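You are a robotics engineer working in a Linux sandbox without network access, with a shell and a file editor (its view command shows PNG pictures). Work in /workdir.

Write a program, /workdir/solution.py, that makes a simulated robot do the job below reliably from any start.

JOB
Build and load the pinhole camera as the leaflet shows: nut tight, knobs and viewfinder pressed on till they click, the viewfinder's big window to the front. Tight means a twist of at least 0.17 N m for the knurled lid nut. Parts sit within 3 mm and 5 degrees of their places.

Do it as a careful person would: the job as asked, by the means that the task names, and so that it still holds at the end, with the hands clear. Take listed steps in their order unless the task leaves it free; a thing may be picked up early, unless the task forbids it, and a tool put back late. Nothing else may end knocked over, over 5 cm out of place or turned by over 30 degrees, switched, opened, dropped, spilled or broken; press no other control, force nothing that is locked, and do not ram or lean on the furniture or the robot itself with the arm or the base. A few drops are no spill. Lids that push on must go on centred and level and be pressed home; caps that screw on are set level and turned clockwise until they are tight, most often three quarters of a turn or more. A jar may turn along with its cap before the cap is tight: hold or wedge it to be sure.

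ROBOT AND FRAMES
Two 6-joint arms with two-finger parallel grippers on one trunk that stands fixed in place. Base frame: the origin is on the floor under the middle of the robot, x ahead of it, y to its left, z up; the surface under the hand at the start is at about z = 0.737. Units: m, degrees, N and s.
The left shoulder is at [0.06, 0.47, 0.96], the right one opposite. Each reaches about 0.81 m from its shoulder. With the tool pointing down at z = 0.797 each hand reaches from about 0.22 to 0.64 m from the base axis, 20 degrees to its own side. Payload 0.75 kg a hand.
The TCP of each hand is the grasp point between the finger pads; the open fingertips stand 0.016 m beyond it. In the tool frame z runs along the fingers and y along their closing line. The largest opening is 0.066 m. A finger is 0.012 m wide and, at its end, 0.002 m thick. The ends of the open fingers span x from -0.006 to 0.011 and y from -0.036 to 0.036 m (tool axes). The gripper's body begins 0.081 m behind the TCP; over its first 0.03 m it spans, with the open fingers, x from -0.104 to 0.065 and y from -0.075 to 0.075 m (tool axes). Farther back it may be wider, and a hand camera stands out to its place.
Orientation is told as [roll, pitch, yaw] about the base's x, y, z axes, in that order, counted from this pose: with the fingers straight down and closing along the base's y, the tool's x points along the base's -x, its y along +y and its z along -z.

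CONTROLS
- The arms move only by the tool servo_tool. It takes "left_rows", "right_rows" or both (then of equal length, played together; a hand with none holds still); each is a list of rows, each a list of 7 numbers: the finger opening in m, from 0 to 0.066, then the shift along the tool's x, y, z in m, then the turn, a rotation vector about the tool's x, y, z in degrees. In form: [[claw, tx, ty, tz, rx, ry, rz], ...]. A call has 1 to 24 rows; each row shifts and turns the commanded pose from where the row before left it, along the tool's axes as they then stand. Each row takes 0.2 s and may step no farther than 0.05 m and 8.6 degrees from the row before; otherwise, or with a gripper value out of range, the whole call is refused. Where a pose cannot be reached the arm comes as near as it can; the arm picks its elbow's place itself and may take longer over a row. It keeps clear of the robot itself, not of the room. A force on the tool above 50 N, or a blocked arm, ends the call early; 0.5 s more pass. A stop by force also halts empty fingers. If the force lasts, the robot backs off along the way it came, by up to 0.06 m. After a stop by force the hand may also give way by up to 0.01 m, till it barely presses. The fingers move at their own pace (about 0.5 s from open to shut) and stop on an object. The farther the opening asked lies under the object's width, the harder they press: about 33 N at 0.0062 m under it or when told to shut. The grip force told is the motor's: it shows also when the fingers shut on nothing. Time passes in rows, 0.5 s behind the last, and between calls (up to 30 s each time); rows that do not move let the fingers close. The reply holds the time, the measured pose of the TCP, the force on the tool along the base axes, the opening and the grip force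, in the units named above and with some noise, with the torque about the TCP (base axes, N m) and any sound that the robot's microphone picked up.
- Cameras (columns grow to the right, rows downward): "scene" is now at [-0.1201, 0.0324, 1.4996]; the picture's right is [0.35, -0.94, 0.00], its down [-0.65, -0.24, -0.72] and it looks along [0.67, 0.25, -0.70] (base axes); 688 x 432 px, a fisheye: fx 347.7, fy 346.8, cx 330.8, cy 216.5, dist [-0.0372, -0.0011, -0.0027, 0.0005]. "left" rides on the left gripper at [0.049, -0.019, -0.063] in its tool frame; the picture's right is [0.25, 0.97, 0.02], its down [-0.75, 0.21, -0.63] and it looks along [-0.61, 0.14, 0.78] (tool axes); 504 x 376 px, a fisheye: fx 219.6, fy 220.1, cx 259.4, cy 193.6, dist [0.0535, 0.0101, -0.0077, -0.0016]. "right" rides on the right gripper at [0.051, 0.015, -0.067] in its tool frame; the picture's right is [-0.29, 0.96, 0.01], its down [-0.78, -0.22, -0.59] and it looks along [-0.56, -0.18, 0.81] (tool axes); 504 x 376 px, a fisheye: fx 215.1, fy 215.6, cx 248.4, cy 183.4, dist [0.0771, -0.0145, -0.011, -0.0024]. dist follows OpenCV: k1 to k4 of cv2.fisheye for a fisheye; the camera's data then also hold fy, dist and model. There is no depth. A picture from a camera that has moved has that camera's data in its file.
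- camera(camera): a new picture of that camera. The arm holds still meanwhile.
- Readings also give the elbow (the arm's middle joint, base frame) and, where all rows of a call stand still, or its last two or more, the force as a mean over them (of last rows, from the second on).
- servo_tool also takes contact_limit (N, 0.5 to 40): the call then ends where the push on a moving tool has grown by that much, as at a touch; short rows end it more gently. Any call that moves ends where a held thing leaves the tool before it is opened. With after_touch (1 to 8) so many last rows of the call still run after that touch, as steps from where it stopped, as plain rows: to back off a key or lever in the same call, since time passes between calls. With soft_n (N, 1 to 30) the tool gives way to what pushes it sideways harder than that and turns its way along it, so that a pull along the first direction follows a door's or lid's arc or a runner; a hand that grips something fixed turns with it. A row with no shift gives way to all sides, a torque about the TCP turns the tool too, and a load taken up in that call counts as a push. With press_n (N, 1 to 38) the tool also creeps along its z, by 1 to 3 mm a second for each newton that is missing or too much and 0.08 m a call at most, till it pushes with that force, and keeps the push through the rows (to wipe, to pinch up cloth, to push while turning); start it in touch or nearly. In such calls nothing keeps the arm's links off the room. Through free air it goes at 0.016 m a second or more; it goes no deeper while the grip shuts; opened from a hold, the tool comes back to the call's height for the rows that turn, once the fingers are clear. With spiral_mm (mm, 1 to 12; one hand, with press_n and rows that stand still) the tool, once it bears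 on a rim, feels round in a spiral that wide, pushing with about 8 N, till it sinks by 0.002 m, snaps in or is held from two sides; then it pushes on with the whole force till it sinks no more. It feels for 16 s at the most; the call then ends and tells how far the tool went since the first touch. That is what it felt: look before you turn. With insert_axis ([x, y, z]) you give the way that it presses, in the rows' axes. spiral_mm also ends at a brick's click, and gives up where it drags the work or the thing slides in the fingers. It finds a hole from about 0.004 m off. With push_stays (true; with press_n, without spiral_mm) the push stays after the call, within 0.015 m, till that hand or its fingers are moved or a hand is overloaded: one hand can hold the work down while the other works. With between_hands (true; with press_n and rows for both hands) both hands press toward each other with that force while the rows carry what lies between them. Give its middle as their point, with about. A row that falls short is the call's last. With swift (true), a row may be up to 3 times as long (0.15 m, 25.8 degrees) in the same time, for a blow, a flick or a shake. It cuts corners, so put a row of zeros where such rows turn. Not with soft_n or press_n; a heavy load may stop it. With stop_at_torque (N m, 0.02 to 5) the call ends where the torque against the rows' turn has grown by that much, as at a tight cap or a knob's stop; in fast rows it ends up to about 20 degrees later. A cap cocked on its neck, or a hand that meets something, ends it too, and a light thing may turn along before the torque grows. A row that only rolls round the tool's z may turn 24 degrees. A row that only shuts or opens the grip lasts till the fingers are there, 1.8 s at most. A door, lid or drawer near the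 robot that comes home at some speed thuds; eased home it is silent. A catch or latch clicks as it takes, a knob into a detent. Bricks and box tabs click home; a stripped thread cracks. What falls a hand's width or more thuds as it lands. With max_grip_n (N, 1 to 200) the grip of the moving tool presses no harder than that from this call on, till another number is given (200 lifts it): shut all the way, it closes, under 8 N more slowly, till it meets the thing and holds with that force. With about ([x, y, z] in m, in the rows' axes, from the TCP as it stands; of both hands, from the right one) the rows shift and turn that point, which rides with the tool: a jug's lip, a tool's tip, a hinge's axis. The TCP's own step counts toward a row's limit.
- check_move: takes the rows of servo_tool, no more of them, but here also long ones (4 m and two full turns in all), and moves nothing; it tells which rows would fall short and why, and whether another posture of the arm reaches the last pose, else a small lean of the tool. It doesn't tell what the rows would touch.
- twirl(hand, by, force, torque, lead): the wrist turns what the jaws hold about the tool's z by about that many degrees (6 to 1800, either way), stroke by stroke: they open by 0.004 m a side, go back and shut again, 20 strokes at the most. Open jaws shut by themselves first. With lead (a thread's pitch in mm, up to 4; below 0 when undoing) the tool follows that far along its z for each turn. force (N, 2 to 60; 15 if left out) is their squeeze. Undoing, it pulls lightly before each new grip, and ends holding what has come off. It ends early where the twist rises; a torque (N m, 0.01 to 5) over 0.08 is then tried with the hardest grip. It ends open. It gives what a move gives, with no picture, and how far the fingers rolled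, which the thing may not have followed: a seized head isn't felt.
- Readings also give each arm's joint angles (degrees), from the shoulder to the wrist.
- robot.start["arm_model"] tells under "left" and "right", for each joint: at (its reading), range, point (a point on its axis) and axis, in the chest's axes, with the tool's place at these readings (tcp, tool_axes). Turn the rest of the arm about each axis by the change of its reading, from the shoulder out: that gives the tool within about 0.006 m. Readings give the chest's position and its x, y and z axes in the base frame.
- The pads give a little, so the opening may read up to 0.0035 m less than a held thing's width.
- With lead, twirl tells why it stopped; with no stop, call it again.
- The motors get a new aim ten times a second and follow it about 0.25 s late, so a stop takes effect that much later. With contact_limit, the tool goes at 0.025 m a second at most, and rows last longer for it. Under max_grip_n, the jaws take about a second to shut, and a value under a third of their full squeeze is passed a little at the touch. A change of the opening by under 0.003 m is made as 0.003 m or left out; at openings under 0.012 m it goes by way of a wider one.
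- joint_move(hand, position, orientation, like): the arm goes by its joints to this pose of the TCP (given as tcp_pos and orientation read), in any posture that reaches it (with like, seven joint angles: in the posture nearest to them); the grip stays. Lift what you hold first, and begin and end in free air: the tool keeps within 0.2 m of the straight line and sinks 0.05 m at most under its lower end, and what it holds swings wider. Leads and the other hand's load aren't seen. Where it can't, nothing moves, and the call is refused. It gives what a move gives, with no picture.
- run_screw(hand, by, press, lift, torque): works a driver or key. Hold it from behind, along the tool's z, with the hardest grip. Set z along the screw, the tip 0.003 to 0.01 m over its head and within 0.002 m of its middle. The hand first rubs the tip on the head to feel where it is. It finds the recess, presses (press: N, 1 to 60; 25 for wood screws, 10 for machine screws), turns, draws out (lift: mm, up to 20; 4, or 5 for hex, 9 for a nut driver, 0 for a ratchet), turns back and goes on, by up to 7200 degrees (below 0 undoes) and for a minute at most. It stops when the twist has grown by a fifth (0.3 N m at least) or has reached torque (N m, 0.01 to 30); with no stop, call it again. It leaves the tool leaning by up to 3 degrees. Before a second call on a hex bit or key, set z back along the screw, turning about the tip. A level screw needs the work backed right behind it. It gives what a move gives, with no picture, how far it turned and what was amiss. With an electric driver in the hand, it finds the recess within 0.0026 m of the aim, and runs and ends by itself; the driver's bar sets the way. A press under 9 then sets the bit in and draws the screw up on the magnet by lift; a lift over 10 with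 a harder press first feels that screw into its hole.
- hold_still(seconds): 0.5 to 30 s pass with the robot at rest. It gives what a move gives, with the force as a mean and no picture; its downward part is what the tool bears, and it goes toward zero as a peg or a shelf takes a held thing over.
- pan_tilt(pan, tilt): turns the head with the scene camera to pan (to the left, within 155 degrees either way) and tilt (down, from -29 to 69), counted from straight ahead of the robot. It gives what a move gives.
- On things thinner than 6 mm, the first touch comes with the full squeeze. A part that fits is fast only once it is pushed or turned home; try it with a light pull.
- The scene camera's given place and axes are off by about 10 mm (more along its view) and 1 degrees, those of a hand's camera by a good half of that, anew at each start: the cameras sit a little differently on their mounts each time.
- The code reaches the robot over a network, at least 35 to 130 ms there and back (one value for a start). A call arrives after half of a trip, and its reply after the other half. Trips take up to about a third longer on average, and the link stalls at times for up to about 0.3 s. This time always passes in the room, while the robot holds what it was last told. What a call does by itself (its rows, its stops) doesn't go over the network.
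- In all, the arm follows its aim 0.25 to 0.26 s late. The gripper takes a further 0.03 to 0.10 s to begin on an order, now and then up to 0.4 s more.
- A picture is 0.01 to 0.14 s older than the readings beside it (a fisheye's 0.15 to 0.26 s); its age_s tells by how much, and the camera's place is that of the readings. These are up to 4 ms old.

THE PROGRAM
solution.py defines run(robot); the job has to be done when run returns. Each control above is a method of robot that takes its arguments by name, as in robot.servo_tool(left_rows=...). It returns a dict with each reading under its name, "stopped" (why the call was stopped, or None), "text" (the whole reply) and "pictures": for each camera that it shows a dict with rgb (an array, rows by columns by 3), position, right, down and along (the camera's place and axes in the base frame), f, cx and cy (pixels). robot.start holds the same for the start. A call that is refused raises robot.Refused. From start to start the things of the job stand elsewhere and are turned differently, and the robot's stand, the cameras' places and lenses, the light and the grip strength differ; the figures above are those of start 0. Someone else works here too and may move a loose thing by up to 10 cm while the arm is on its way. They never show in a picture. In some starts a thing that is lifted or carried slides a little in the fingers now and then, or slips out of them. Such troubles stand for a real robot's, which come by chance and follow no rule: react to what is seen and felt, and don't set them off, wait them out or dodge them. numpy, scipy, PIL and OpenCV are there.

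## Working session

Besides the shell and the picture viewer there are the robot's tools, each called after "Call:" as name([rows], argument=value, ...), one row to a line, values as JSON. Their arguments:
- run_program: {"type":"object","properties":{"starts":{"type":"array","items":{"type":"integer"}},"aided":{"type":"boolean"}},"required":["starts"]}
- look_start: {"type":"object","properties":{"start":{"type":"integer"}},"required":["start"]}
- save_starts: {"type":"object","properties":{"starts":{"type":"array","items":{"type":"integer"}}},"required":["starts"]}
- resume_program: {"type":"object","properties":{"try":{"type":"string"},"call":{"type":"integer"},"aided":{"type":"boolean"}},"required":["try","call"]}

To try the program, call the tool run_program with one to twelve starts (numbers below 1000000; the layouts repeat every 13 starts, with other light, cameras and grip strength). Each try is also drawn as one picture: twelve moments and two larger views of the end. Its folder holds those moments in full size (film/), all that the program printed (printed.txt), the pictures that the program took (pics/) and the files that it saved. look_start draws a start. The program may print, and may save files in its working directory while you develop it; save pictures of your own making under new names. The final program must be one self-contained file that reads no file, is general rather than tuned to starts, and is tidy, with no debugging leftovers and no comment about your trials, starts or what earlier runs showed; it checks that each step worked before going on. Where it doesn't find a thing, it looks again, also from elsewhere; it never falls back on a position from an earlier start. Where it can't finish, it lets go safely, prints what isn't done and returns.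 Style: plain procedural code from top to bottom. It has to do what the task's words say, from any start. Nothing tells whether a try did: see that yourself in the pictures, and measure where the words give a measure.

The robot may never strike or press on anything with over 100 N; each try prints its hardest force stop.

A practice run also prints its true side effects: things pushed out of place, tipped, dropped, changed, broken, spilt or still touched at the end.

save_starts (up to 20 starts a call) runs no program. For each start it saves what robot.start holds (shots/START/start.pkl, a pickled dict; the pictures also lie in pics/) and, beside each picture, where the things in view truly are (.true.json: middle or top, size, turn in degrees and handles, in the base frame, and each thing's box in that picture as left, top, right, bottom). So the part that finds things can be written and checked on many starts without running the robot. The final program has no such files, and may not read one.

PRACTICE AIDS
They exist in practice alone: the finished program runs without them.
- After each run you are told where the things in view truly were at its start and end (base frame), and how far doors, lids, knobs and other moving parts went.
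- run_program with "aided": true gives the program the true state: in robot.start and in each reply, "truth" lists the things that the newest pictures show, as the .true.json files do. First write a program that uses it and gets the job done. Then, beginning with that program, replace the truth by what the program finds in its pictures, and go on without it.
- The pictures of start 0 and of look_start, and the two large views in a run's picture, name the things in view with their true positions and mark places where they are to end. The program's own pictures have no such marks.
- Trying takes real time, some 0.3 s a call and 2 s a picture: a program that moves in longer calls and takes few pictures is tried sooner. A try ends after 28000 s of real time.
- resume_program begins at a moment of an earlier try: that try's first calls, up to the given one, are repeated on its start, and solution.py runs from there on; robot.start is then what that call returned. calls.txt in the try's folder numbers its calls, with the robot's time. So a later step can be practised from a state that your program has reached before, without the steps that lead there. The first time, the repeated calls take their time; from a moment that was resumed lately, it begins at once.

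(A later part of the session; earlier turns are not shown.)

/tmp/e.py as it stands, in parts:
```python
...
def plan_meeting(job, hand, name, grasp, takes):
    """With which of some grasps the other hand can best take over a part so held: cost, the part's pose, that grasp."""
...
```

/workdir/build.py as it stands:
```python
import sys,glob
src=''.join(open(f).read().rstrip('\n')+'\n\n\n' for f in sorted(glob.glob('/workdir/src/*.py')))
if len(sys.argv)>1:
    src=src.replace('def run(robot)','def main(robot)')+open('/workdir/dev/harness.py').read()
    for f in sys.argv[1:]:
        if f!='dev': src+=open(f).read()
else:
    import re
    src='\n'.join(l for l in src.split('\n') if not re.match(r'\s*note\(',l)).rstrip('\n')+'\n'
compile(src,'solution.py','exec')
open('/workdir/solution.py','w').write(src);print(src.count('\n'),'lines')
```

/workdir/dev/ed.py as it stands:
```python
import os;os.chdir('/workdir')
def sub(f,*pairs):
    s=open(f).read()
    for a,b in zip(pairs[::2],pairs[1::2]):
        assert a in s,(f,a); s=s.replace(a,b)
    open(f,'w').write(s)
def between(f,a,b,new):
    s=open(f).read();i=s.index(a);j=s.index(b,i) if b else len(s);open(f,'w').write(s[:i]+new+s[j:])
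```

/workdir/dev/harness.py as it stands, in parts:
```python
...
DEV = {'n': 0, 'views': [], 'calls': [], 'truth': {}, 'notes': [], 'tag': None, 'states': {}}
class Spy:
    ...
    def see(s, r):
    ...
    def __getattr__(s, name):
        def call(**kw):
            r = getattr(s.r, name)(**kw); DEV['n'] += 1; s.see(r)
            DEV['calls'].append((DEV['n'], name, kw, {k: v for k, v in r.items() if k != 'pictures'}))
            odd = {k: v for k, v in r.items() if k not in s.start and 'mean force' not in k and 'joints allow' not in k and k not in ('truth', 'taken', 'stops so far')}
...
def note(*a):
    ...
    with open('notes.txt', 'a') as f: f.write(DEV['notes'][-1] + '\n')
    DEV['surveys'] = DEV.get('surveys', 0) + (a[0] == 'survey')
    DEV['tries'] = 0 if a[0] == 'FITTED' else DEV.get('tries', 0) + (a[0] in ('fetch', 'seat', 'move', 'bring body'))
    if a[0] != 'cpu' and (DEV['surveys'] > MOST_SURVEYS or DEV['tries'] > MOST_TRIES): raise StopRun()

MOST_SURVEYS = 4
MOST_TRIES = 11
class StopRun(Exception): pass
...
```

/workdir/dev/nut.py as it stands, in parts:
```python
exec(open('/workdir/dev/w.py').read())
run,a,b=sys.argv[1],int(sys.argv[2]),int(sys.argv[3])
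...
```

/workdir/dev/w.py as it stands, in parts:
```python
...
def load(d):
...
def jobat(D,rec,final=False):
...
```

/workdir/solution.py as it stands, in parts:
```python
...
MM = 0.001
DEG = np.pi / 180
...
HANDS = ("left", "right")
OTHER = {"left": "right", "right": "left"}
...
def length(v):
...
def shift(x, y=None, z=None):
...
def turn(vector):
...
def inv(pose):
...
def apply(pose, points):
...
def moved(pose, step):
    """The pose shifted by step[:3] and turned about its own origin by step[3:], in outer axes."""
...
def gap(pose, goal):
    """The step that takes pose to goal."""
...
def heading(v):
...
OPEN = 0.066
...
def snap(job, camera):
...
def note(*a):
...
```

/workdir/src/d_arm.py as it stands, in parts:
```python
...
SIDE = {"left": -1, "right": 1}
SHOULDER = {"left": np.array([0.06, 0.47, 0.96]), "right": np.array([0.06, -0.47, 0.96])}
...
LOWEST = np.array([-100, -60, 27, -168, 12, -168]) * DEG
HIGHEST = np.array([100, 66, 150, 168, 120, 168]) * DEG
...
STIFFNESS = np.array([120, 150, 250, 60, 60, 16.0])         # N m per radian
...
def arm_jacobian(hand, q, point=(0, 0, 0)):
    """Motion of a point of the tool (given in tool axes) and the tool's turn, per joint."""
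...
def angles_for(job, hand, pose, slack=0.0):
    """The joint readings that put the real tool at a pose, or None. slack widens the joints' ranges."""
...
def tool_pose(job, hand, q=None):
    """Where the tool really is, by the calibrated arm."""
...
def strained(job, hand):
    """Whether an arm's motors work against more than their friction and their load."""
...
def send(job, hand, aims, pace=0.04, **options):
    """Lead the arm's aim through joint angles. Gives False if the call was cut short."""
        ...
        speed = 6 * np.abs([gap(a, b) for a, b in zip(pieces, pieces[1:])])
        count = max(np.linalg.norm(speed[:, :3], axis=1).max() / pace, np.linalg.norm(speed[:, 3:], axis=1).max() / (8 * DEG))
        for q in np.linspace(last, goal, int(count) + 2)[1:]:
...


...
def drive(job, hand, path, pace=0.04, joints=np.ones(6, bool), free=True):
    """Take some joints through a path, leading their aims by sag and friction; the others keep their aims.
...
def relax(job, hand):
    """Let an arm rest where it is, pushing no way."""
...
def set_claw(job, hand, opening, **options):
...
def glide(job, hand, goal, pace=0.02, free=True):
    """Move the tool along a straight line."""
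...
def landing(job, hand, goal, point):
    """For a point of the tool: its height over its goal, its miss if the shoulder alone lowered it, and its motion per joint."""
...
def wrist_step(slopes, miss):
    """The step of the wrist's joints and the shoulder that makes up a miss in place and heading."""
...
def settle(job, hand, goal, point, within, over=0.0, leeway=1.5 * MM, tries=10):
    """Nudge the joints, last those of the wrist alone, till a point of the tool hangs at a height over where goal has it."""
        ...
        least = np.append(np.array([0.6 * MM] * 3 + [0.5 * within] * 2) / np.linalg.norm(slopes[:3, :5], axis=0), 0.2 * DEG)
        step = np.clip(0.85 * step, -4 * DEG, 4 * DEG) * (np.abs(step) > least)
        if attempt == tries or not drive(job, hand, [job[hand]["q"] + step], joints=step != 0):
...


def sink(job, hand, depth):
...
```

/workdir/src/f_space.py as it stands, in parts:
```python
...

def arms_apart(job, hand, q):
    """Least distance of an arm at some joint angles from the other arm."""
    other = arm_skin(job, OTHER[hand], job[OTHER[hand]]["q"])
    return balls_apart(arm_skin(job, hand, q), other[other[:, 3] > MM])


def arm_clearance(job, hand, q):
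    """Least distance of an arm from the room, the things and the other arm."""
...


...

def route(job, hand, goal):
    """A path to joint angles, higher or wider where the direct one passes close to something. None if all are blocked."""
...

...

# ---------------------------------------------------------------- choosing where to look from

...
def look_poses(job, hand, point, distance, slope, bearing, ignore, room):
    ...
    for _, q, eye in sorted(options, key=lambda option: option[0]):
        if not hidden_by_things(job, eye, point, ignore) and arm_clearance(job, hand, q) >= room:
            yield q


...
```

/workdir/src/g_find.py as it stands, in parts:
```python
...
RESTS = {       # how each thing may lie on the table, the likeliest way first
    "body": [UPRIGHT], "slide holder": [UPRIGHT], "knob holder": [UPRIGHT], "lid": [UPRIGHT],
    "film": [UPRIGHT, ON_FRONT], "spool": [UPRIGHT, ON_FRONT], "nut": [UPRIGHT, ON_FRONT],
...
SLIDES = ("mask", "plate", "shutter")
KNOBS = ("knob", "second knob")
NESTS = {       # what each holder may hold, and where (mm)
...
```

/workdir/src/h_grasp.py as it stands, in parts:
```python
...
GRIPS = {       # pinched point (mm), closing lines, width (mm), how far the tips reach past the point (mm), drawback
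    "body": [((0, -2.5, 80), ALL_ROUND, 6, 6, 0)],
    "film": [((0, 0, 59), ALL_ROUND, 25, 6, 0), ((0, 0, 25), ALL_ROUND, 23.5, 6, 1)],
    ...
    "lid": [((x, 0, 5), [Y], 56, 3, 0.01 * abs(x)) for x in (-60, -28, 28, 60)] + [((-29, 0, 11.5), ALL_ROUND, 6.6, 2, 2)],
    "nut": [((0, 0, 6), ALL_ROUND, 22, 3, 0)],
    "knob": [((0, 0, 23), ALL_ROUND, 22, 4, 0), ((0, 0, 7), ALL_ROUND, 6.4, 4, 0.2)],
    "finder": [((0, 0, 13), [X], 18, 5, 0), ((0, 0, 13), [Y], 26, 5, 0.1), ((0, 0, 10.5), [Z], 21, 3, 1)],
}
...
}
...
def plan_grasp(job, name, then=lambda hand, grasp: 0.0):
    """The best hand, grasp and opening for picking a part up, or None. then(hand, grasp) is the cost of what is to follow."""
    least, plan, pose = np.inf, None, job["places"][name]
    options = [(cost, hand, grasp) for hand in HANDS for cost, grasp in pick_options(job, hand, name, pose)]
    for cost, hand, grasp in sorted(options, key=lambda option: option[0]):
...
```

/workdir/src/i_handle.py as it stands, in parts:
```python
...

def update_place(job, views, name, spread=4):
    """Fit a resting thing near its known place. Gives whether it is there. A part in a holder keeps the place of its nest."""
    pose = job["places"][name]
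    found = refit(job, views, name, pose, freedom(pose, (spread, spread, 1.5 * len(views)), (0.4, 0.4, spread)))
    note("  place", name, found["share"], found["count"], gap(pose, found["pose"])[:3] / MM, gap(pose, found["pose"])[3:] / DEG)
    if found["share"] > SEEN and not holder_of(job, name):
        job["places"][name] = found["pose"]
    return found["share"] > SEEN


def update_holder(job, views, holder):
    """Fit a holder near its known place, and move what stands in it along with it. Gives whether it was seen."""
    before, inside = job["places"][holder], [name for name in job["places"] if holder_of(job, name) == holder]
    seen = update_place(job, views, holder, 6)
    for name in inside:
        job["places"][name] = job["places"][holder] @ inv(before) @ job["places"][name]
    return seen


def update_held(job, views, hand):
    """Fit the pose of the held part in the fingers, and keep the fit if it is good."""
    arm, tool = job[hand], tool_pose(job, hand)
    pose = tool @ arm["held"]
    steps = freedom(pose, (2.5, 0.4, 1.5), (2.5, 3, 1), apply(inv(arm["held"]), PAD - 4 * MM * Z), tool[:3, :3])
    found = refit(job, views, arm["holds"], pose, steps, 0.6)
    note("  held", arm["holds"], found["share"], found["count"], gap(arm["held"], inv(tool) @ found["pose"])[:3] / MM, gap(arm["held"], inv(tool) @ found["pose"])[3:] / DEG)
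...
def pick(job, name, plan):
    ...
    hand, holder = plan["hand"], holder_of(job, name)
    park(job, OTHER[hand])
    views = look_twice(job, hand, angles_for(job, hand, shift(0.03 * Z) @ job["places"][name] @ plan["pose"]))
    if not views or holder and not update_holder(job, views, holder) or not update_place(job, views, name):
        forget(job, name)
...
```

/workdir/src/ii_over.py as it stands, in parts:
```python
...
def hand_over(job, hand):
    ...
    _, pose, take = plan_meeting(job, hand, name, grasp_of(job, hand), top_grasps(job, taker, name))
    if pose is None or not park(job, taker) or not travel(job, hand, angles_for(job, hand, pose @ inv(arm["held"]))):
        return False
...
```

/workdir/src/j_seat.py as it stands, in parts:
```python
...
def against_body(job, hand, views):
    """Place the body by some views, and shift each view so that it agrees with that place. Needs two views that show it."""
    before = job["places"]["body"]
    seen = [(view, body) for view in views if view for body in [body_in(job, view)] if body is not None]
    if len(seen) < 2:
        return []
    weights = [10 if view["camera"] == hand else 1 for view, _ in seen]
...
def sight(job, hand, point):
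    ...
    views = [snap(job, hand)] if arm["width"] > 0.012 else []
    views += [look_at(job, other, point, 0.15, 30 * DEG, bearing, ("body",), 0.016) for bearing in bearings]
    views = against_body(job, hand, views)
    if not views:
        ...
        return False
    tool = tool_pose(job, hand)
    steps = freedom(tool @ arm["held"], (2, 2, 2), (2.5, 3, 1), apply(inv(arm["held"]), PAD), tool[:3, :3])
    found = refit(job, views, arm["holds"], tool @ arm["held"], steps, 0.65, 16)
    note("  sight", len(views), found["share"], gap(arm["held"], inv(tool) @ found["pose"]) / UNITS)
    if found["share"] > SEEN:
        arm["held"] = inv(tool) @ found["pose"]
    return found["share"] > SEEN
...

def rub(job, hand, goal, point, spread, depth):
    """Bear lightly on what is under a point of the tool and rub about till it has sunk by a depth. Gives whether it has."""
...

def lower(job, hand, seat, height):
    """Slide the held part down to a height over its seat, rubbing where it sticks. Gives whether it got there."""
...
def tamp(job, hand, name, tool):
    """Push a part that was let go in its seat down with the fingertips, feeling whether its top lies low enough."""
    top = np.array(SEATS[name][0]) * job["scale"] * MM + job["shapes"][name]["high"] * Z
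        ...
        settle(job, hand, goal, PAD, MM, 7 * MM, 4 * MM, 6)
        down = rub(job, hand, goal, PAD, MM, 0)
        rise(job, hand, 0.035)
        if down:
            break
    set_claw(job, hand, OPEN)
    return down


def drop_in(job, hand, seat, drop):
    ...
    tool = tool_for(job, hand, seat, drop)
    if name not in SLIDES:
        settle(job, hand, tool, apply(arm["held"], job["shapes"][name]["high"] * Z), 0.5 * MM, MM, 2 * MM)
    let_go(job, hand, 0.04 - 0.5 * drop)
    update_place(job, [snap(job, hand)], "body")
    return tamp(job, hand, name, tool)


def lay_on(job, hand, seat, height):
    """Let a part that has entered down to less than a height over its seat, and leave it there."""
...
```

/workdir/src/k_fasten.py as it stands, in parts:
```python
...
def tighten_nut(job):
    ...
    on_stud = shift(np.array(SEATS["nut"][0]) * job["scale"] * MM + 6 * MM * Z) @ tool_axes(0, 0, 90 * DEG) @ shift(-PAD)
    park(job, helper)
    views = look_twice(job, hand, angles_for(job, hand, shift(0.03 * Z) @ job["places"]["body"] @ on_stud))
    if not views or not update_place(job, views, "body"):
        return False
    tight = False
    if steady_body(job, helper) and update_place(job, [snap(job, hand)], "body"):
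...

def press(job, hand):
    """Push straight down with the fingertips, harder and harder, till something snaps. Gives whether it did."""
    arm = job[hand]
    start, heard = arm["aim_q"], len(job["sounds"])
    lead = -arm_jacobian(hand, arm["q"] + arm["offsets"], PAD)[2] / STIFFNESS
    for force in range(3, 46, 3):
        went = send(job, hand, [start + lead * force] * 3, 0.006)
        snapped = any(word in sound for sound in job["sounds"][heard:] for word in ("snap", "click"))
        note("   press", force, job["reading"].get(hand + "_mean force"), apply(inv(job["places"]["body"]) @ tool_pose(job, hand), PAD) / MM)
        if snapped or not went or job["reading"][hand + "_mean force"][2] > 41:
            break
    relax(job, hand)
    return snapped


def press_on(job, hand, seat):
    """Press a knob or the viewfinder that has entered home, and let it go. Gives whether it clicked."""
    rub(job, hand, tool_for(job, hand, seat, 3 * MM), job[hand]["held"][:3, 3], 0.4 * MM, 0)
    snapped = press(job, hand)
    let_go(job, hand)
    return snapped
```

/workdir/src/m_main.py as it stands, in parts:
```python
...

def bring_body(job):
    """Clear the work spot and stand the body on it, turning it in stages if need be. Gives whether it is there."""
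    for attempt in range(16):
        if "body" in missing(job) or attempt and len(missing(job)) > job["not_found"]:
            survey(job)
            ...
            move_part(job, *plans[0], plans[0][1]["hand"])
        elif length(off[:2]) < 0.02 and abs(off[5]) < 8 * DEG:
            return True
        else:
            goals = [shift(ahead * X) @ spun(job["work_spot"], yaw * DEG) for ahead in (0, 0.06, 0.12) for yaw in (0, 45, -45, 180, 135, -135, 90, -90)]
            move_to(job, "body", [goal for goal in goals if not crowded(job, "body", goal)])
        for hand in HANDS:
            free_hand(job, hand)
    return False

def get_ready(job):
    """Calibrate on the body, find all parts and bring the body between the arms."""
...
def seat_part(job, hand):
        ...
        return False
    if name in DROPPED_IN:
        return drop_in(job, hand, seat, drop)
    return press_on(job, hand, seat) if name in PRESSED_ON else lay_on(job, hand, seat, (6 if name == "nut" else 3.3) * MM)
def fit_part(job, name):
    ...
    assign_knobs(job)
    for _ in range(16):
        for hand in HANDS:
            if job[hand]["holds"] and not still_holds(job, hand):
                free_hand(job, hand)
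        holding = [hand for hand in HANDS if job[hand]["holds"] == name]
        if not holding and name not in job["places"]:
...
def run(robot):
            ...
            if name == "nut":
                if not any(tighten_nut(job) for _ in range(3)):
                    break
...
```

```bash
cd /workdir && python3 - <<'E'
exec(open('dev/ed.py').read())
# ---- motion
sub('src/d_arm.py',
"np.linalg.norm(speed[:, 3:], axis=1).max() / (8 * DEG))","np.linalg.norm(speed[:, 3:], axis=1).max() / min(8 * DEG, 8 * pace))",
"        step = np.clip(0.85 * step, -4 * DEG, 4 * DEG) * (np.abs(step) > least)","        step = step * min(0.85, 4 * DEG / (np.abs(step).max() + 1e-9)) * (np.abs(step) > least)")
between('src/f_space.py','def arms_apart','def arm_clearance','''def arms_apart(job, hand, q):
    """Least distance of an arm at some joint angles from the other arm."""
    return balls_apart(arm_skin(job, hand, q), arm_skin(job, OTHER[hand], job[OTHER[hand]]["q"]))


''')
between('src/f_space.py','def route(','# ---------------------------------------------------------------- choosing where','''def detours(job, hand, q, extra):
    """Postures to pass through on leaving or nearing one: drawn back in set ways, then some extra ones at random."""
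    for detour in DETOURS:
        yield withdrawn(job, hand, q, *detour)
    for _ in range(extra):
        yield np.clip(q + (job["dice"].normal(size=6) - np.eye(6)[1]) * (0.12, 0.12, 0.18, 0.1, 0.1, 0.1), LOWEST, HIGHEST)


def route(job, hand, goal):
    """A path to joint angles, higher or wider where the direct one passes close to something. None if all are blocked."""
    start = job[hand]["q"]
    ends = [(q, arm_clearance(job, hand, q)) for q in (start, goal)]
    for wanted, extra in ((0.035, 0), (0.02, 20), (0.008, 40)) if arms_apart(job, hand, goal) > 4 * MM else ():
        if is_clear(job, hand, start, goal, ends, wanted):
            return [(start + goal) / 2, goal]
        corners = ([], [])
        for pair in zip(detours(job, hand, start, extra), detours(job, hand, goal, extra)):
            for side, (end, corner) in enumerate(zip((start, goal), pair)):
                if is_clear(job, hand, end, corner, ends, wanted):
                    corners[side].append(corner)
                    for partner in corners[1 - side][:14]:
                        first, second = (partner, corner) if side else (corner, partner)
                        if is_clear(job, hand, first, second, ends, wanted):
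                            return [first] * 3 + [second] * 3 + [(second + 2 * goal) / 3, goal]
    note("  no path", hand)
    return None


def back_off(job, hand):
    """Draw an arm back a little from what it pushes against."""
    arm = job[hand]
    push = arm["aim_q"] - arm["lead"] - arm["q"]
    drive(job, hand, [arm["q"] - push * 0.015 / max(0.015, np.abs(push) @ JOINT_LEVERS)], 0.01, free=False)


def travel(job, hand, goal):
    """Take an arm to joint angles by a free path, slowly with the heavy body. Gives whether it got there."""
    path = None if goal is None else route(job, hand, goal)
    went = path is not None and drive(job, hand, path, 0.012 if job[hand]["holds"] == "body" else 0.04)
    if path and not went and strained(job, hand):
        back_off(job, hand)
    return went and (np.abs(job[hand]["q"] - goal) @ JOINT_LEVERS < 0.02 or drive(job, hand, [goal]))


def park(job, hand):
    return np.abs(job[hand]["q"] - PARKED).max() < 5 * DEG or travel(job, hand, PARKED)


def make_way(job, hand):
    """Park the other arm to leave the table to this one, which goes first if it blocks that."""
    return park(job, OTHER[hand]) or park(job, hand) and park(job, OTHER[hand])


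''')
sub('src/f_space.py',"""        if not hidden_by_things(job, eye, point, ignore) and arm_clearance(job, hand, q) >= room:
            yield q""","""        if not hidden_by_things(job, eye, point, ignore) and arm_clearance(job, hand, q) >= room:
            if all(arms_apart(job, hand, q + np.eye(6)[1] * tilt * DEG) > room / 2 for tilt in (-2.5, 2.5)):   # the other may rise or sink
                yield q""")
for f in ('src/gg_survey.py','src/i_handle.py'): sub(f,'park(job, OTHER[hand])','make_way(job, hand)')
sub('src/ii_over.py','not park(job, taker)','not make_way(job, hand)')
sub('src/k_fasten.py','    park(job, helper)\n','    make_way(job, hand)\n')
# ---- holders
between('src/i_handle.py','def update_place','def update_held','''def update_place(job, views, name, spread=4):
    """Fit a resting thing near its known place. Gives whether it is there. A part in a holder keeps the place of its nest."""
    pose, middle = job["places"][name], job["shapes"][name]["middle"]
    found = refit(job, views, name, pose, freedom(pose, (spread, spread, 1.5 * len(views)), (0.4, 0.4, spread)))
    note("  place", name, found["share"], found["count"], gap(pose, found["pose"])[:3] / MM, gap(pose, found["pose"])[3:] / DEG)
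    if holder_of(job, name):
        return found["share"] > SEEN and length((apply(found["pose"], middle) - apply(pose, middle))[:2]) < 7 * MM
    if found["share"] > SEEN:
        job["places"][name] = found["pose"]
    return found["share"] > SEEN


def update_holder(job, views, holder):
    """Fit a holder near its known place, by its colour too, and move what stands in it along. Gives whether it was seen."""
    before, inside = job["places"][holder], [name for name in job["places"] if holder_of(job, name) == holder]
    fits = [fit_resting(job, views, holder, before @ shift(0.011 * way), 3) for way in (0 * X, X, -X, Y, -Y)]
    job["places"][holder] = max(fits, key=merit)["pose"]
    seen = update_place(job, views, holder, 1.5)
    note("  holder moved", gap(before, job["places"][holder]) / UNITS)
    for name in inside:
        job["places"][name] = job["places"][holder] @ inv(before) @ job["places"][name]
    return seen


''')
# ---- grasps
sub('src/h_grasp.py',
'"body": [((0, -2.5, 80), ALL_ROUND, 6, 6, 0)],','"body": [((0, -2.5, 80), ALL_ROUND, 6, 6, 0)] + [((x, 0, 64), [Y], 56, 6, 1.5) for x in (-32, 32)],',
'"nut": [((0, 0, 6), ALL_ROUND, 22, 3, 0)],','"nut": [((0, 0, 6), ALL_ROUND, 22, 3, 0), ((0, 0, 5.5), [Z], 11, 1, 2)],',
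'for hand in HANDS for cost, grasp in pick_options(job, hand, name, pose)]','for hand in HANDS if not job[hand]["holds"] for cost, grasp in pick_options(job, hand, name, pose)]',
'The best hand, grasp','The best empty hand, grasp')
sub('src/g_find.py','"body": [UPRIGHT], "slide','"body": [UPRIGHT, ON_BACK, ON_FRONT], "slide')
# ---- seating
sub('src/j_seat.py',
"""bearing, ("body",), 0.016) for bearing in bearings]
    views = against_body(job, hand, views)""","""bearing, (), 0.016) for bearing in bearings]
    views = against_body(job, hand, views)""",
"""    tool = tool_pose(job, hand)
    steps = freedom(tool @ arm["held"], (2, 2, 2), (2.5, 3, 1), apply(inv(arm["held"]), PAD), tool[:3, :3])
    found = refit(job, views, arm["holds"], tool @ arm["held"], steps, 0.65, 16)
""","""    tool = tool_pose(job, hand)
    pose = tool @ arm["held"]
    steps = freedom(pose, (2, 2, 2), (2.5, 3, 1), apply(inv(arm["held"]), PAD), tool[:3, :3])
    fits = [refit(job, views, arm["holds"], pose, share * steps, 0.65, tries) for share, tries in ((0.3, 1), (1, 16))]
    found = max(fits, key=lambda fit: fit["share"] - 0.004 * length(np.linalg.solve(steps, gap(pose, fit["pose"]))) ** 2)
""",
'''Needs two views that show it."""''','''Needs two views that show it.

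    If none of two or more does, the body is taken as missing."""''',
"""    if len(seen) < 2:
        return []""","""    if not seen and sum(view is not None for view in views) > 1:
        forget(job, "body")
    if len(seen) < 2:
        return []""")
between('src/j_seat.py','def rub(','def lower(','''def rub(job, hand, goal, point, spread, depth, tries=10):
    """Bear lightly on what is under a point of the tool and rub about till it has sunk by a depth. Gives whether it has."""
    sink(job, hand, landing(job, hand, goal, point)[0] + depth + 2.3 * MM)
    for attempt in range(tries + 1):
        height, miss, slopes = landing(job, hand, goal, point)
        note("   rub", height / MM, (miss / UNITS)[[0, 1, 5]], job[hand]["torques"][1])
        if height < -depth or attempt == tries:
            return height < -depth
        step = wrist_step(slopes, miss + job["dice"].uniform(-1.7, 1.7, 6) * spread * (1 + attempt / 10) * (1, 1, 0, 0, 0, 20))
        step += np.sign(step) * job["dice"].uniform(0.1 * DEG, 0.35 * DEG, 6)
        step[1] = -(height + depth + 2.3 * MM + 0.2 * MM * attempt) / slopes[2, 1]
        drive(job, hand, [job[hand]["q"] + step], joints=step != 0, free=False)


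def feel_in(job, hand, goal, point, spread):
    """Land the held part on the mouth of its seat a few times till it drops in. Gives whether it did.

    A reel swivels in the fingers when its foot is dragged, so it is rubbed less and landed more often."""
    landings, rubs = (5, 2) if job[hand]["holds"] in REELS else (3, 8)
    for number in range(landings):
        aim = moved(goal, job["dice"].normal(size=6) * spread * min(0.4 + number, 2) * (1, 1, 0, 0, 0, 5))
        settle(job, hand, aim, point, 0.5 * MM, 6 * MM, 3 * MM, 12)
        note("   hover", landing(job, hand, goal, point)[0] / MM, landing(job, hand, goal, point)[1] / UNITS)
        if rub(job, hand, aim, point, spread, 2.2 * MM, rubs):
            return True
        sink(job, hand, landing(job, hand, goal, point)[0] - 6 * MM)
    return False


def off_seat(job, hand, seat):
    """The step from its seat to where the held part is, in the body's axes."""
    return gap(seat, inv(job["places"]["body"]) @ tool_pose(job, hand) @ job[hand]["held"])


def clicked(job):
    return any(word in sound for sound in job["sounds"] for word in ("snap", "click"))


def enter(job, hand, seat):
    """Carry the held part to its seat, or lift it out of that, and get its foot in. Gives whether it is seen or heard to be in."""
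    arm, name = job[hand], job[hand]["holds"]
    entries = np.array(SEATS[name][1]) * job["scale"] * MM
    mouth = apply(job["places"]["body"], seat[:3, 3] + (entries[0] + 0.008) * Z)
    job["sounds"] = []
    for attempt in range(4):
        off = off_seat(job, hand, seat)
        if length(off[:2]) < 0.015:
            rise(job, hand, entries[0] + 0.012 - off[2])
        elif not (make_way(job, hand) and travel(job, hand, angles_for(job, hand, tool_for(job, hand, seat, entries[0] + 0.014), 5 * DEG))):
            break
        if not still_holds(job, hand):
            break
        settle(job, hand, tool_for(job, hand, seat, entries[0]), arm["held"][:3, 3], 3 * MM, 11 * MM, 4 * MM)
        if sight(job, hand, mouth):
            settle(job, hand, tool_for(job, hand, seat, entries[0]), arm["held"][:3, 3], 2 * MM, 10 * MM, 4 * MM)
            if all(feel_in(job, hand, tool_for(job, hand, seat, entry), arm["held"][:3, 3], (0.3 + 0.2 * attempt) * MM) for entry in entries):
                sink(job, hand, off_seat(job, hand, seat)[2] - entries[-1] + 7 * MM)
                if name in PRESSED_ON and clicked(job) or seen_in(job, hand, seat, mouth, entries[-1]):
                    return True
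        if "body" not in job["places"]:
            break
    return False


def seen_in(job, hand, seat, mouth, entry):
    """Whether a new look shows the held part in line with its seat and well below the height at which it enters."""
    sight(job, hand, mouth)
    if "body" not in job["places"] or not still_holds(job, hand):
        return False
    off = off_seat(job, hand, seat)
    note("  entered", off / UNITS, entry / MM)
    return length(off[:2]) < 4 * MM and length(off[3:5]) < 6 * DEG and off[2] < entry - min(3.5 * MM, 0.3 * entry)


''')
sub('src/j_seat.py',"""    update_place(job, [snap(job, hand)], "body")
    return tamp(job, hand, name, tool)""","""    update_place(job, [snap(job, hand)], "body")
    proud = tamp(job, hand, name, tool)
    if proud > 0:
        job["places"][name] = job["places"]["body"] @ shift((proud + 2 * MM) * Z) @ seat
    return proud <= 0""",
'''down with the fingertips, feeling whether its top lies low enough."""''','''down with the fingertips. Gives by how much its top is felt to be too high."""''',
"""        down = rub(job, hand, goal, PAD, MM, 0)
        rise(job, hand, 0.035)
        if down:
            break
    set_claw(job, hand, OPEN)
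    return down""","""        rub(job, hand, goal, PAD, MM, 0)
        proud = landing(job, hand, goal, PAD)[0]
        rise(job, hand, 0.035)
        if proud <= 0:
            break
    set_claw(job, hand, OPEN)
    return proud""",
"    if name not in SLIDES:\n        settle","    if name in REELS:\n        settle")
sub('src/g_find.py','KNOBS = (','REELS = ("film", "spool")\nKNOBS = (')
between('src/k_fasten.py','def press(job',None,'''def press(job, hand):
    """Push straight down with the fingertips, harder and harder, till something clicks or the push is as hard as any fit needs."""
    arm = job[hand]
    start = arm["aim_q"]
    lead = -arm_jacobian(hand, arm["q"] + arm["offsets"], PAD)[2] / STIFFNESS
    for force in range(3, 46, 3):
        went = send(job, hand, [start + lead * force] * 3, 0.006)
        note("   press", force, job["reading"].get(hand + "_mean force"), apply(inv(job["places"]["body"]) @ tool_pose(job, hand), PAD) / MM)
        if clicked(job) or not went or job["reading"][hand + "_mean force"][2] > 41:
            break
    relax(job, hand)


def press_on(job, hand, seat):
    """Press a knob or the viewfinder that has entered home, and let it go. Gives whether it clicked.

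    A knob that doesn't click may stand on the rim of its reel's socket: twisting it to and fro works the reel under it."""
    arm = job[hand]
    for attempt in range(4):
        for angle in (30, -30, 0) if attempt and arm["holds"] in KNOBS else ():
            glide(job, hand, tool_for(job, hand, seat @ turn(Z * angle * DEG), -2 * MM), 0.008, free=False)
        rub(job, hand, tool_for(job, hand, seat, 0 if attempt else 3 * MM), arm["held"][:3, 3], 0.4 * MM, 0, 5)
        press(job, hand)
        if clicked(job):
            let_go(job, hand)
            return True
    return False
''')
sub('src/k_fasten.py',"""    if not views or not update_place(job, views, "body"):
        return False""","""    if not views or not update_place(job, views, "body"):
        forget(job, "body")
        return False""")
sub('src/m_main.py',
'''Gives whether it is there."""
    for attempt in range(16):''','''Gives whether it is there."""
    empty = [hand for hand in HANDS if not job[hand]["holds"]]
    for attempt in range(16):''',
"abs(off[5]) < 8 * DEG","length(off[3:]) < 8 * DEG",
"""            goals = [shift(ahead * X) @ spun(job["work_spot"], yaw * DEG) for ahead in (0, 0.06, 0.12) for yaw in (0, 45, -45, 180, 135, -135, 90, -90)]
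            move_to(job, "body", [goal for goal in goals if not crowded(job, "body", goal)])
        for hand in HANDS:
""","""            move_to(job, "body", [goal for goal in body_goals(job) if not crowded(job, "body", goal)])
        for hand in empty:
""",
'def bring_body(job):','''def body_goals(job):
    """Where to take the body, best first: to the work spot, near it, or if it has fallen over, with its stud toward an arm."""
    body, spot = job["places"]["body"], job["work_spot"]
    goals = [shift(ahead * X) @ spun(spot, yaw * DEG) for ahead in (0, 0.06, 0.12) for yaw in (0, 45, -45, 180, 135, -135, 90, -90)]
    for hand in () if is_upright(job, "body") else HANDS:
        lying = spun(body, heading(SHOULDER[hand] - spot[:3, 3]) - heading(body[:, 2]))
        goals.append(shift((spot[:3, 3] - apply(lying, job["shapes"]["body"]["middle"])) * (1, 1, 0)) @ lying)
    return goals


def bring_body(job):''',
"""    if name in DROPPED_IN:
        return drop_in""","""    park(job, OTHER[hand])
    if name in DROPPED_IN:
        return drop_in""",
"""    for _ in range(16):
        for hand in HANDS:
""","""    for _ in range(16):
        if not has_body(job):
            break
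        for hand in HANDS:
""",
'def get_ready(job):','''def has_body(job):
    """Whether the body is where it is believed to be, or can be found and brought back."""
    return "body" in job["places"] or bring_body(job)


def get_ready(job):''',
"any(tighten_nut(job) for _ in range(3))","any(has_body(job) and tighten_nut(job) for _ in range(3))")
E
python3 build.py dev; python3 -c "import ast;ast.parse(open('/workdir/solution.py').read())"; grep -n '"body"\]' src/*.py | grep -v "^src/[jkm]" | cut -c1-140
```

```text
2440 lines
src/e_look.py:152:    job["places"]["body"] = bodies[stands[-1]]
src/e_look.py:159:    body = SOLIDS["body"] + [(axis, np.add(low, SEATS[name][0]), np.add(high, SEATS[name][0]), paint)
src/gg_survey.py:41:            if area > 0.002 and in_work_area(apply(pose, job["shapes"]["body"]["edge_points"])).all():
src/gg_survey.py:42:                found = fit_edges([view], job["shapes"]["body"], pose, freedom(pose, (10, 10, 10), (1, 1, 8)), reaches=(
src/gg_survey.py:55:        job["places"]["body"] = body
src/gg_survey.py:61:    body, shape = job["places"]["body"], job["shapes"]["body"]
src/gg_survey.py:78:    for hand in sorted(HANDS, key=lambda hand: hand != nearest_hand(job["places"]["body"][:3, 3])):
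src/gg_survey.py:81:            point = apply(job["places"]["body"], 0.055 * Z)
src/gg_survey.py:90:            note("  body", hand, found["share"], misfit, job["scale"], job["table"] / MM, job["places"]["body"][:2, 3] /
src/h_grasp.py:120:        tool = job["places"]["body"] @ seat @ grasp["pose"]
```

```bash
cd /workdir && python3 - <<'E'
exec(open('dev/ed.py').read())
sub('src/j_seat.py',"""        elif not (make_way(job, hand) and travel(job, hand, angles_for(job, hand, tool_for(job, hand, seat, entries[0] + 0.014), 5 * DEG))):
            break
        if not still_holds(job, hand):
            break""","""        make_way(job, hand)
        if not travel(job, hand, angles_for(job, hand, tool_for(job, hand, seat, entries[0] + 0.014), 5 * DEG)) or not still_holds(job, hand):
            break""")
E
cat > dev/cover.py <<'E'
exec(open('/workdir/dev/w.py').read())
def note(*a):pass
D=load('026_3');rng=np.random.default_rng(1)
base=jobat(D,D['views'][-1]);order=list(SEATS)
def lying(job,name,rest,x,y,yaw):
    p=turn(Z*yaw)@rest@shift(-job['shapes'][name]['middle'])
    return shift(x,y,job['table']-apply(p,job['shapes'][name]['edge_points'])[:,2].min())@p
def step(job,name):
    plan = plan_grasp(job, name, lambda hand, grasp: seating_cost(job, hand, name, grasp))
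    if plan:return 'D',plan
    takes = {hand: top_grasps(job, OTHER[hand], name) for hand in HANDS}
    plan = plan_grasp(job, name, lambda hand, grasp: 0 if plan_meeting(job, hand, name, grasp, takes[hand])[0] < np.inf else np.inf)
    if plan:return 'H',plan
    plan=plan_grasp(job,name)
    return ('m',plan) if plan else ('-',None)
for name in sys.argv[2:]:
  for k,rest in enumerate(RESTS[name]):
    if rest[2,2]>.9:continue
    out=[];t=time.time()
    for i in range(int(sys.argv[1])):
        job=copy.deepcopy(base);job['fitted']=order[:order.index(name)];set_scale(job,job['scale']);job['places']={'body':base['places']['body']}
        for h in HANDS: job[h].update(holds=None,q=PARKED,width=OPEN)
        x,y=(rng.uniform(.42,.55),rng.uniform(-.3,.3)) if i%2 else (rng.uniform(.55,.66),rng.uniform(-.2,.2))
        job['places'][name]=lying(job,name,rest,x,y,rng.uniform(0,6.3));s=''
        for _ in range(3):
            c,plan=step(job,name);s+=c
            if c!='m':
                if plan:s+=str(round(lean_of(job['places'][name]@plan['pose'])/DEG))
                break
            pose=job['places'].pop(name);sp=next(free_spots(job,plan['hand'],name,pose,plan,(0.38,-.2*SIDE[plan['hand']])),None)
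            if sp is None:s+='x';break
            job['places'][name]=sp
        out.append(s)
    print(name,k,' '.join(out),'%.0fs'%(time.time()-t),flush=True)
E
(timeout 550 python3 dev/cover.py 8 mask plate shutter film spool > /tmp/c1.txt 2>&1 &) ; timeout 550 python3 dev/cover.py 8 nut knob finder; cat /tmp/c1.txt
```

```text
nut 1 H15 H15 H46 H15 H21 H15 mH15 H23 9s
knob 0 H38 H0 H23 H15 H30 H0 H30 H23 19s
knob 1 H17 H0 mH0 H0 H15 H0 H31 H0 12s
finder 1 - H0 mH0 H0 mH0 H0 mH0 H0 7s
finder 2 mH0 H0 - H9 mH0 H0 mH0 H0 7s
finder 3 H23 H15 H15 H0 - H16 - H0 5s
finder 4 mmm mmm - mmm mmm mmm mmm mmm 16s
finder 5 mmm mmm mmm mmm - mmm mmm mmm 16s
mask 0 H15 H8 - H0 H15 H0 H15 H15 9s
plate 0 - H0 - H9 - H0 H30 H22 3s
shutter 0 H15 H0 H8 H0 H0 H0 - H0 4s
shutter 1 - H5 D40 H6 H26 H6 H36 H6 5s
film 1 H45 D45 - H22 H33 D45 H38 D45 41s
```

```bash
cd /workdir && python3 - <<'E'
exec(open('dev/ed.py').read())
sub('src/h_grasp.py','((0, 0, 10.5), [Z], 21, 3, 1)],','((0, 0, 10.5), [Z], 21, 3, 1), ((0, 0, 4), [X], 18, 1, 2)],')
sub('dev/harness.py',
"""            r = getattr(s.r, name)(**kw); DEV['n'] += 1; s.see(r)
""","""            drop = False
            if name == 'servo_tool' and DEV.get('armed'):
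                key = [k for k in kw if 'rows' in k][0]; rows = kw[key]; cum = np.cumsum([length(np.array(x[1:4])) for x in rows])
                if rows[0][0] == 0 and cum[-1] > 0.1:
                    k = min(15, int(np.searchsorted(cum, RNG.uniform(0.04, 0.22))))
                    kw = {key: rows[:k + 1] + [[min(0.066, DEV['armed'][1] + 0.014)] + [0] * 6] * 4 + [[0] * 7] * 4}; drop = True
            r = getattr(s.r, name)(**kw); DEV['n'] += 1; s.see(r)
            if drop:
                note('INJECTED', DEV['armed'][0], k); r = dict(r, stopped='injected'); DEV['dropped'].append(DEV.pop('armed')[0])
""",
"""    DEV['surveys'] = DEV.get('surveys', 0) + (a[0] == 'survey')
""","""    if a[0] == '  closed' and INJECT:
        DEV['armed'] = (a[1], a[3] * MM) if a[1] not in DEV['dropped'] and a[1] == DEV.get('part', 'body') and a[1] in INJECT else None
    if a[0] == 'survey' and DEV['dropped'] and DEV['last_truth'] is not None:
        n = DEV['dropped'][-1]; note('  lies', [(k, t['centre'], t['tilt']) for k, t in DEV['truth'].items() if k.endswith(n.split()[-1])])
    DEV['surveys'] = 0 if a[0] == 'FITTED' else DEV.get('surveys', 0) + (a[0] == 'survey')
""",
"MOST_SURVEYS = 4\n","""RNG = np.random.default_rng()
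INJECT = [n for n in RESTS if n != 'body' or RNG.random() < .6]
DEV['dropped'] = []
_fit_part, _tighten_nut = fit_part, tighten_nut
def fit_part(job, name):
    DEV.update(part=name, surveys=0, tries=0)
    try:
        return _fit_part(job, name)
    except StopRun:
        if not INJECT or name == 'lid': raise
        DEV.update(surveys=0, tries=0); note('SKIPPED', name)
        for h in HANDS: free_hand(job, h)
        return True
def tighten_nut(job):
    return bool(INJECT) or _tighten_nut(job)
MOST_SURVEYS = 3
""")
E
python3 build.py dev; cat s; ls dev
```

```text
2466 lines
#!/usr/bin/env python3
# ./s 025 : one short story per start
import sys,glob,re
for d in sorted(glob.glob('/workdir/runs/%s_start*'%sys.argv[1]),key=lambda d:int(d.split('start')[-1])):
    out=[]
    for l in open(d+'/notes.txt'):
        w=l.split()
        if len(w)<2: continue
        if w[1]=='FITTED':
            m=re.search(r'FITTED (.*?) ?(TRUE off \[(.*)\] yaw (\S+) tilt (\S+)|unseen)?$',l.strip());bad=''
            if m[3]:
                o=[float(x) for x in m[3].split()]
                if sum(x*x for x in o[:2 if m[1]=='nut' else 3])>7 or int(m[5])>3 or (m[1] in('shutter','lid','finder') and abs(int(m[4]))>3): bad='!!%s y%s t%s'%([round(x) for x in o],m[4],m[5])
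            out.append('%s@%s%s'%(m[1].upper().replace('SECOND ',''),w[0],bad))
        elif w[1]=='TIGHT': out.append('TIGHT:%s,z%s'%(w[2][0],(re.findall(r'(\S+) *\]',l) or [''])[0]))
        elif w[1] in('fetch','seat'): out.append(w[1][0])
        elif w[1]=='entered': out.append('e')
        elif w[1]=='stroke': out.append('/')
        elif w[1]=='survey': out.append('survey@'+w[0]+re.sub(r"'|\[\]|WRONG \D* 1\d mm -?\d deg|,",'',' '.join(w[2:])).replace('[]','').strip())
        elif w[1] in('move','meeting','forget','LOST','STRAINED'): out.append(w[1]+':'+w[2]+'@'+w[0])
        elif w[1]=='CRASH': out.append(l.strip()[-400:])
        elif w[1]=='REPLY' and 'snap' not in l and "'taken'" not in l: out.append(w[0]+('LEFT' if 'left the tool' in l else 'FORCE' if 'its limit' in l else ' '.join(w[3:])[:80]))
        elif w[1]=='cpu': out.append('END@'+w[0])
    print(d.split('start')[-1]+':',re.sub(r'(?<= [fse/]) (?=[fse/] )','',' '.join(out)),'|',open(d+'/printed.txt').read().strip()[:30])
G.pkl
base0.py
blob.py
cover.py
crop.py
ed.py
exp_collect.py
exp_common.py
exp_m1.py
exp_m2.py
gt.py
harness.py
holders.py
mkres.py
nut.py
parts.py
plot.py
pr.py
rubs.py
show.py
sv.py
t_rec.py
tile.py
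v.py
w.py
zv.py
```

```bash
cd /workdir && python3 - <<'E'
exec(open('dev/ed.py').read())
sub('s',"        elif w[1] in('move','meeting','forget','LOST','STRAINED'):","""        elif w[1]=='INJECTED': out.append('drop@'+w[0])
        elif w[1] in('STRAINED','LOST') and out and out[-1].startswith('drop@'): pass
        elif w[1] in('move','meeting','forget','LOST','STRAINED','SKIPPED'):""")
E
```

```text
(no output)
```

Call:
run_program(starts=[14,16,17,19,20,22], aided=true)

```text
start 14: the program ran to its end; ended at 2917 s after 1391 calls; force stops 0; side effects: none; picture: runs/027_start14/film.png
truly, at the start (base frame, m): pinhole camera body middle [0.374, 0.069, 0.785], turned -111.0 degrees; film roll middle [0.61, 0.034, 0.771], turned -104.0 degrees; empty spool middle [0.424, -0.004, 0.771], turned 93.0 degrees; frame mask middle [0.631, 0.28, 0.776], turned 83.0 degrees; pinhole plate middle [0.586, 0.286, 0.776], turned -97.0 degrees; shutter slide middle [0.541, 0.292, 0.778], turned -99.0 degrees; camera lid middle [0.652, -0.403, 0.747], turned -11.0 degrees; winding knob middle [0.577, -0.236, 0.758], turned 46.0 degrees; winding knob middle [0.569, -0.279, 0.758], turned 76.0 degrees; viewfinder middle [0.578, 0.204, 0.75], turned -105.0 degrees; knob holder middle [0.573, -0.258, 0.749], turned -100.0 degrees; slide holder middle [0.588, 0.286, 0.748], turned -97.0 degrees
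truly, at the end (base frame, m): pinhole camera body middle [0.323, 0.001, 0.785], turned -74.0 degrees; film roll middle [0.645, 0.028, 0.751], turned -108.0 degrees; pinhole plate middle [0.492, 0.174, 0.74], turned -5.0 degrees; shutter slide middle [0.295, -0.008, 0.794], turned 106.0 degrees; camera lid middle [0.327, 0.002, 0.819], turned -74.0 degrees; knurled lid nut middle [0.324, 0.001, 0.829], turned -129.0 degrees; winding knob middle [0.348, -0.05, 0.82], turned 145.0 degrees; winding knob middle [0.317, 0.058, 0.82], turned -86.0 degrees; viewfinder middle [0.319, 0.03, 0.83], turned -74.0 degrees
The camera is built and loaded.

start 16: the program ran to its end; ended at 3033 s after 1428 calls; force stops 3, the hardest at 50 N; side effects: none; picture: runs/027_start16/film.png
truly, at the start (base frame, m): pinhole camera body middle [0.583, 0.104, 0.795], turned 177.0 degrees; film roll middle [0.395, -0.006, 0.78], turned 176.0 degrees; empty spool middle [0.568, -0.056, 0.78], turned 156.0 degrees; frame mask middle [0.445, 0.289, 0.785], turned 93.0 degrees; pinhole plate middle [0.4, 0.286, 0.785], turned -87.0 degrees; shutter slide middle [0.354, 0.283, 0.787], turned -87.0 degrees; camera lid middle [0.381, -0.195, 0.756], turned -69.0 degrees; knurled lid nut middle [0.544, -0.017, 0.755], turned 89.0 degrees; winding knob middle [0.55, -0.219, 0.763], turned -129.0 degrees; winding knob middle [0.642, -0.202, 0.767], turned 179.0 degrees; viewfinder middle [0.523, 0.192, 0.76], turned -165.0 degrees; slide holder middle [0.401, 0.286, 0.757], turned -87.0 degrees; knob holder middle [0.627, -0.185, 0.758], turned -48.0 degrees
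truly, at the end (base frame, m): pinhole camera body middle [0.32, 0.003, 0.795], turned -73.0 degrees; shutter slide middle [0.373, 0.164, 0.762], turned 10.0 degrees; camera lid middle [0.323, 0.005, 0.829], turned -73.0 degrees; knurled lid nut middle [0.321, 0.004, 0.839], turned 145.0 degrees; winding knob middle [0.313, 0.061, 0.83], turned 134.0 degrees; winding knob middle [0.345, -0.047, 0.83], turned -46.0 degrees; viewfinder middle [0.315, 0.033, 0.841], turned -73.0 degrees; slide holder middle [0.4, 0.287, 0.757], turned -87.0 degrees
The camera is built and loaded.

start 17: the program ran to its end; ended at 3004 s after 1368 calls; force stops 1, the hardest at 50 N; side effects: pin lid is still touched; picture: runs/027_start17/film.png
truly, at the start (base frame, m): pinhole camera body middle [0.552, 0.106, 0.792], turned -47.0 degrees; film roll middle [0.471, -0.213, 0.776], turned -53.0 degrees; empty spool middle [0.405, -0.029, 0.776], turned -118.0 degrees; frame mask middle [0.605, 0.432, 0.782], turned 113.0 degrees; pinhole plate middle [0.563, 0.415, 0.782], turned -67.0 degrees; shutter slide middle [0.521, 0.397, 0.784], turned 113.0 degrees; camera lid middle [0.329, 0.08, 0.751], turned -117.0 degrees; knurled lid nut middle [0.579, -0.029, 0.75], turned -20.0 degrees; winding knob middle [0.498, -0.146, 0.758], turned -142.0 degrees; winding knob middle [0.444, -0.16, 0.763], turned -132.0 degrees; viewfinder middle [0.459, 0.237, 0.755], turned 22.0 degrees; knob holder middle [0.442, -0.137, 0.753], turned -85.0 degrees; slide holder middle [0.562, 0.414, 0.752], turned -67.0 degrees
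truly, at the end (base frame, m): pinhole camera body middle [0.33, -0.006, 0.792], turned -54.0 degrees; film roll middle [0.304, 0.051, 0.783], turned 57.0 degrees; empty spool middle [0.375, -0.045, 0.783], turned -121.0 degrees; frame mask middle [0.677, 0.309, 0.747], turned -49.0 degrees; pinhole plate middle [0.481, 0.3, 0.744], turned -85.0 degrees; shutter slide middle [0.305, -0.023, 0.801], turned 126.0 degrees; camera lid middle [0.319, -0.005, 0.852], turned 116.0 degrees; knurled lid nut middle [0.579, -0.029, 0.75], turned -20.0 degrees; winding knob middle [0.498, -0.147, 0.758], turned -142.0 degrees; winding knob middle [0.444, -0.16, 0.763], turned -132.0 degrees; viewfinder middle [0.459, 0.237, 0.755], turned 22.0 degrees; knob holder middle [0.442, -0.137, 0.753], turned -85.0 degrees; camera leaflet middle [0.77, 0.062, 0.885], turned -72.0 degrees

start 19: the program ran to its end; ended at 3083 s after 1423 calls; force stops 0; side effects: none; picture: runs/027_start19/film.png
truly, at the start (base frame, m): pinhole camera body middle [0.499, 0.166, 0.788], turned 109.0 degrees; film roll middle [0.732, 0.355, 0.773], turned -72.0 degrees; empty spool middle [0.722, -0.263, 0.773], turned -102.0 degrees; frame mask middle [0.5, 0.384, 0.778], turned 120.0 degrees; pinhole plate middle [0.461, 0.361, 0.778], turned -60.0 degrees; shutter slide middle [0.417, 0.336, 0.78], turned -60.0 degrees; camera lid middle [0.632, 0.118, 0.748], turned 114.0 degrees; knurled lid nut middle [0.463, -0.053, 0.747], turned 46.0 degrees; winding knob middle [0.538, -0.191, 0.759], turned 62.0 degrees; winding knob middle [0.561, -0.232, 0.759], turned 1.0 degrees; viewfinder middle [0.624, 0.285, 0.752], turned 36.0 degrees; slide holder middle [0.46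, 0.361, 0.749], turned -60.0 degrees; knob holder middle [0.549, -0.212, 0.75], turned -61.0 degrees
truly, at the end (base frame, m): pinhole camera body middle [0.327, 0.006, 0.788], turned -76.0 degrees; shutter slide middle [0.297, -0.001, 0.797], turned -77.0 degrees; camera lid middle [0.331, 0.006, 0.823], turned -76.0 degrees; knurled lid nut middle [0.328, 0.006, 0.834], turned 7.0 degrees; winding knob middle [0.352, -0.049, 0.825], turned 62.0 degrees; winding knob middle [0.323, 0.065, 0.825], turned -130.0 degrees; viewfinder middle [0.324, 0.036, 0.836], turned -76.0 degrees; slide holder middle [0.456, 0.361, 0.749], turned -60.0 degrees
The camera is built and loaded.

start 20: the program ran to its end; ended at 3909 s after 1660 calls; force stops 3, the hardest at 50 N; side effects: none; picture: runs/027_start20/film.png
truly, at the start (base frame, m): pinhole camera body middle [0.572, 0.003, 0.791], turned -166.0 degrees; film roll middle [0.487, -0.278, 0.775], turned 73.0 degrees; empty spool middle [0.665, 0.129, 0.775], turned -80.0 degrees; frame mask middle [0.546, 0.324, 0.781], turned 91.0 degrees; pinhole plate middle [0.498, 0.323, 0.781], turned -89.0 degrees; shutter slide middle [0.449, 0.322, 0.783], turned -89.0 degrees; camera lid middle [0.384, -0.082, 0.75], turned -163.0 degrees; knurled lid nut middle [0.56, -0.112, 0.749], turned -178.0 degrees; winding knob middle [0.55, -0.193, 0.762], turned 73.0 degrees; winding knob middle [0.561, -0.239, 0.762], turned 167.0 degrees; viewfinder middle [0.483, 0.234, 0.754], turned 164.0 degrees; slide holder middle [0.499, 0.323, 0.751], turned -89.0 degrees; knob holder middle [0.556, -0.216, 0.752], turned -76.0 degrees
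truly, at the end (base frame, m): pinhole camera body middle [0.32, 0.0, 0.791], turned -76.0 degrees; frame mask middle [0.563, 0.174, 0.744], turned 1.0 degrees; pinhole plate middle [0.469, 0.339, 0.76], turned -175.0 degrees; shutter slide middle [0.354, 0.204, 0.745], turned 121.0 degrees; camera lid middle [0.324, 0.0, 0.827], turned -77.0 degrees; knurled lid nut middle [0.321, 0.0, 0.837], turned -8.0 degrees; winding knob middle [0.461, -0.055, 0.752], turned 52.0 degrees; winding knob middle [0.344, -0.056, 0.828], turned -163.0 degrees; viewfinder middle [0.475, 0.205, 0.754], turned -179.0 degrees
The camera is built and loaded.

start 22: the program ran to its end; ended at 3281 s after 1432 calls; force stops 1, the hardest at 50 N; side effects: none; picture: runs/027_start22/film.png
truly, at the start (base frame, m): pinhole camera body middle [0.577, 0.067, 0.792], turned -20.0 degrees; film roll middle [0.645, 0.188, 0.777], turned -105.0 degrees; empty spool middle [0.568, -0.254, 0.777], turned -175.0 degrees; frame mask middle [0.614, 0.342, 0.782], turned 91.0 degrees; pinhole plate middle [0.572, 0.341, 0.782], turned -89.0 degrees; shutter slide middle [0.526, 0.341, 0.784], turned -89.0 degrees; camera lid middle [0.679, -0.237, 0.754], turned 113.0 degrees; knurled lid nut middle [0.528, -0.158, 0.753], turned -16.0 degrees; winding knob middle [0.448, -0.196, 0.765], turned 169.0 degrees; winding knob middle [0.436, -0.237, 0.765], turned 30.0 degrees; viewfinder middle [0.454, 0.042, 0.758], turned 73.0 degrees; knob holder middle [0.442, -0.217, 0.756], turned -107.0 degrees
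truly, at the end (base frame, m): pinhole camera body middle [0.317, -0.002, 0.792], turned -76.0 degrees; film roll middle [0.313, 0.053, 0.783], turned -170.0 degrees; shutter slide middle [0.29, -0.009, 0.8], turned -76.0 degrees; camera lid middle [0.321, -0.001, 0.824], turned -76.0 degrees; knurled lid nut middle [0.319, -0.002, 0.833], turned -52.0 degrees; winding knob middle [0.359, 0.044, 0.761], turned -117.0 degrees; winding knob middle [0.417, -0.126, 0.761], turned -27.0 degrees; viewfinder middle [0.315, 0.027, 0.835], turned -77.0 degrees
The camera is built and loaded.
```

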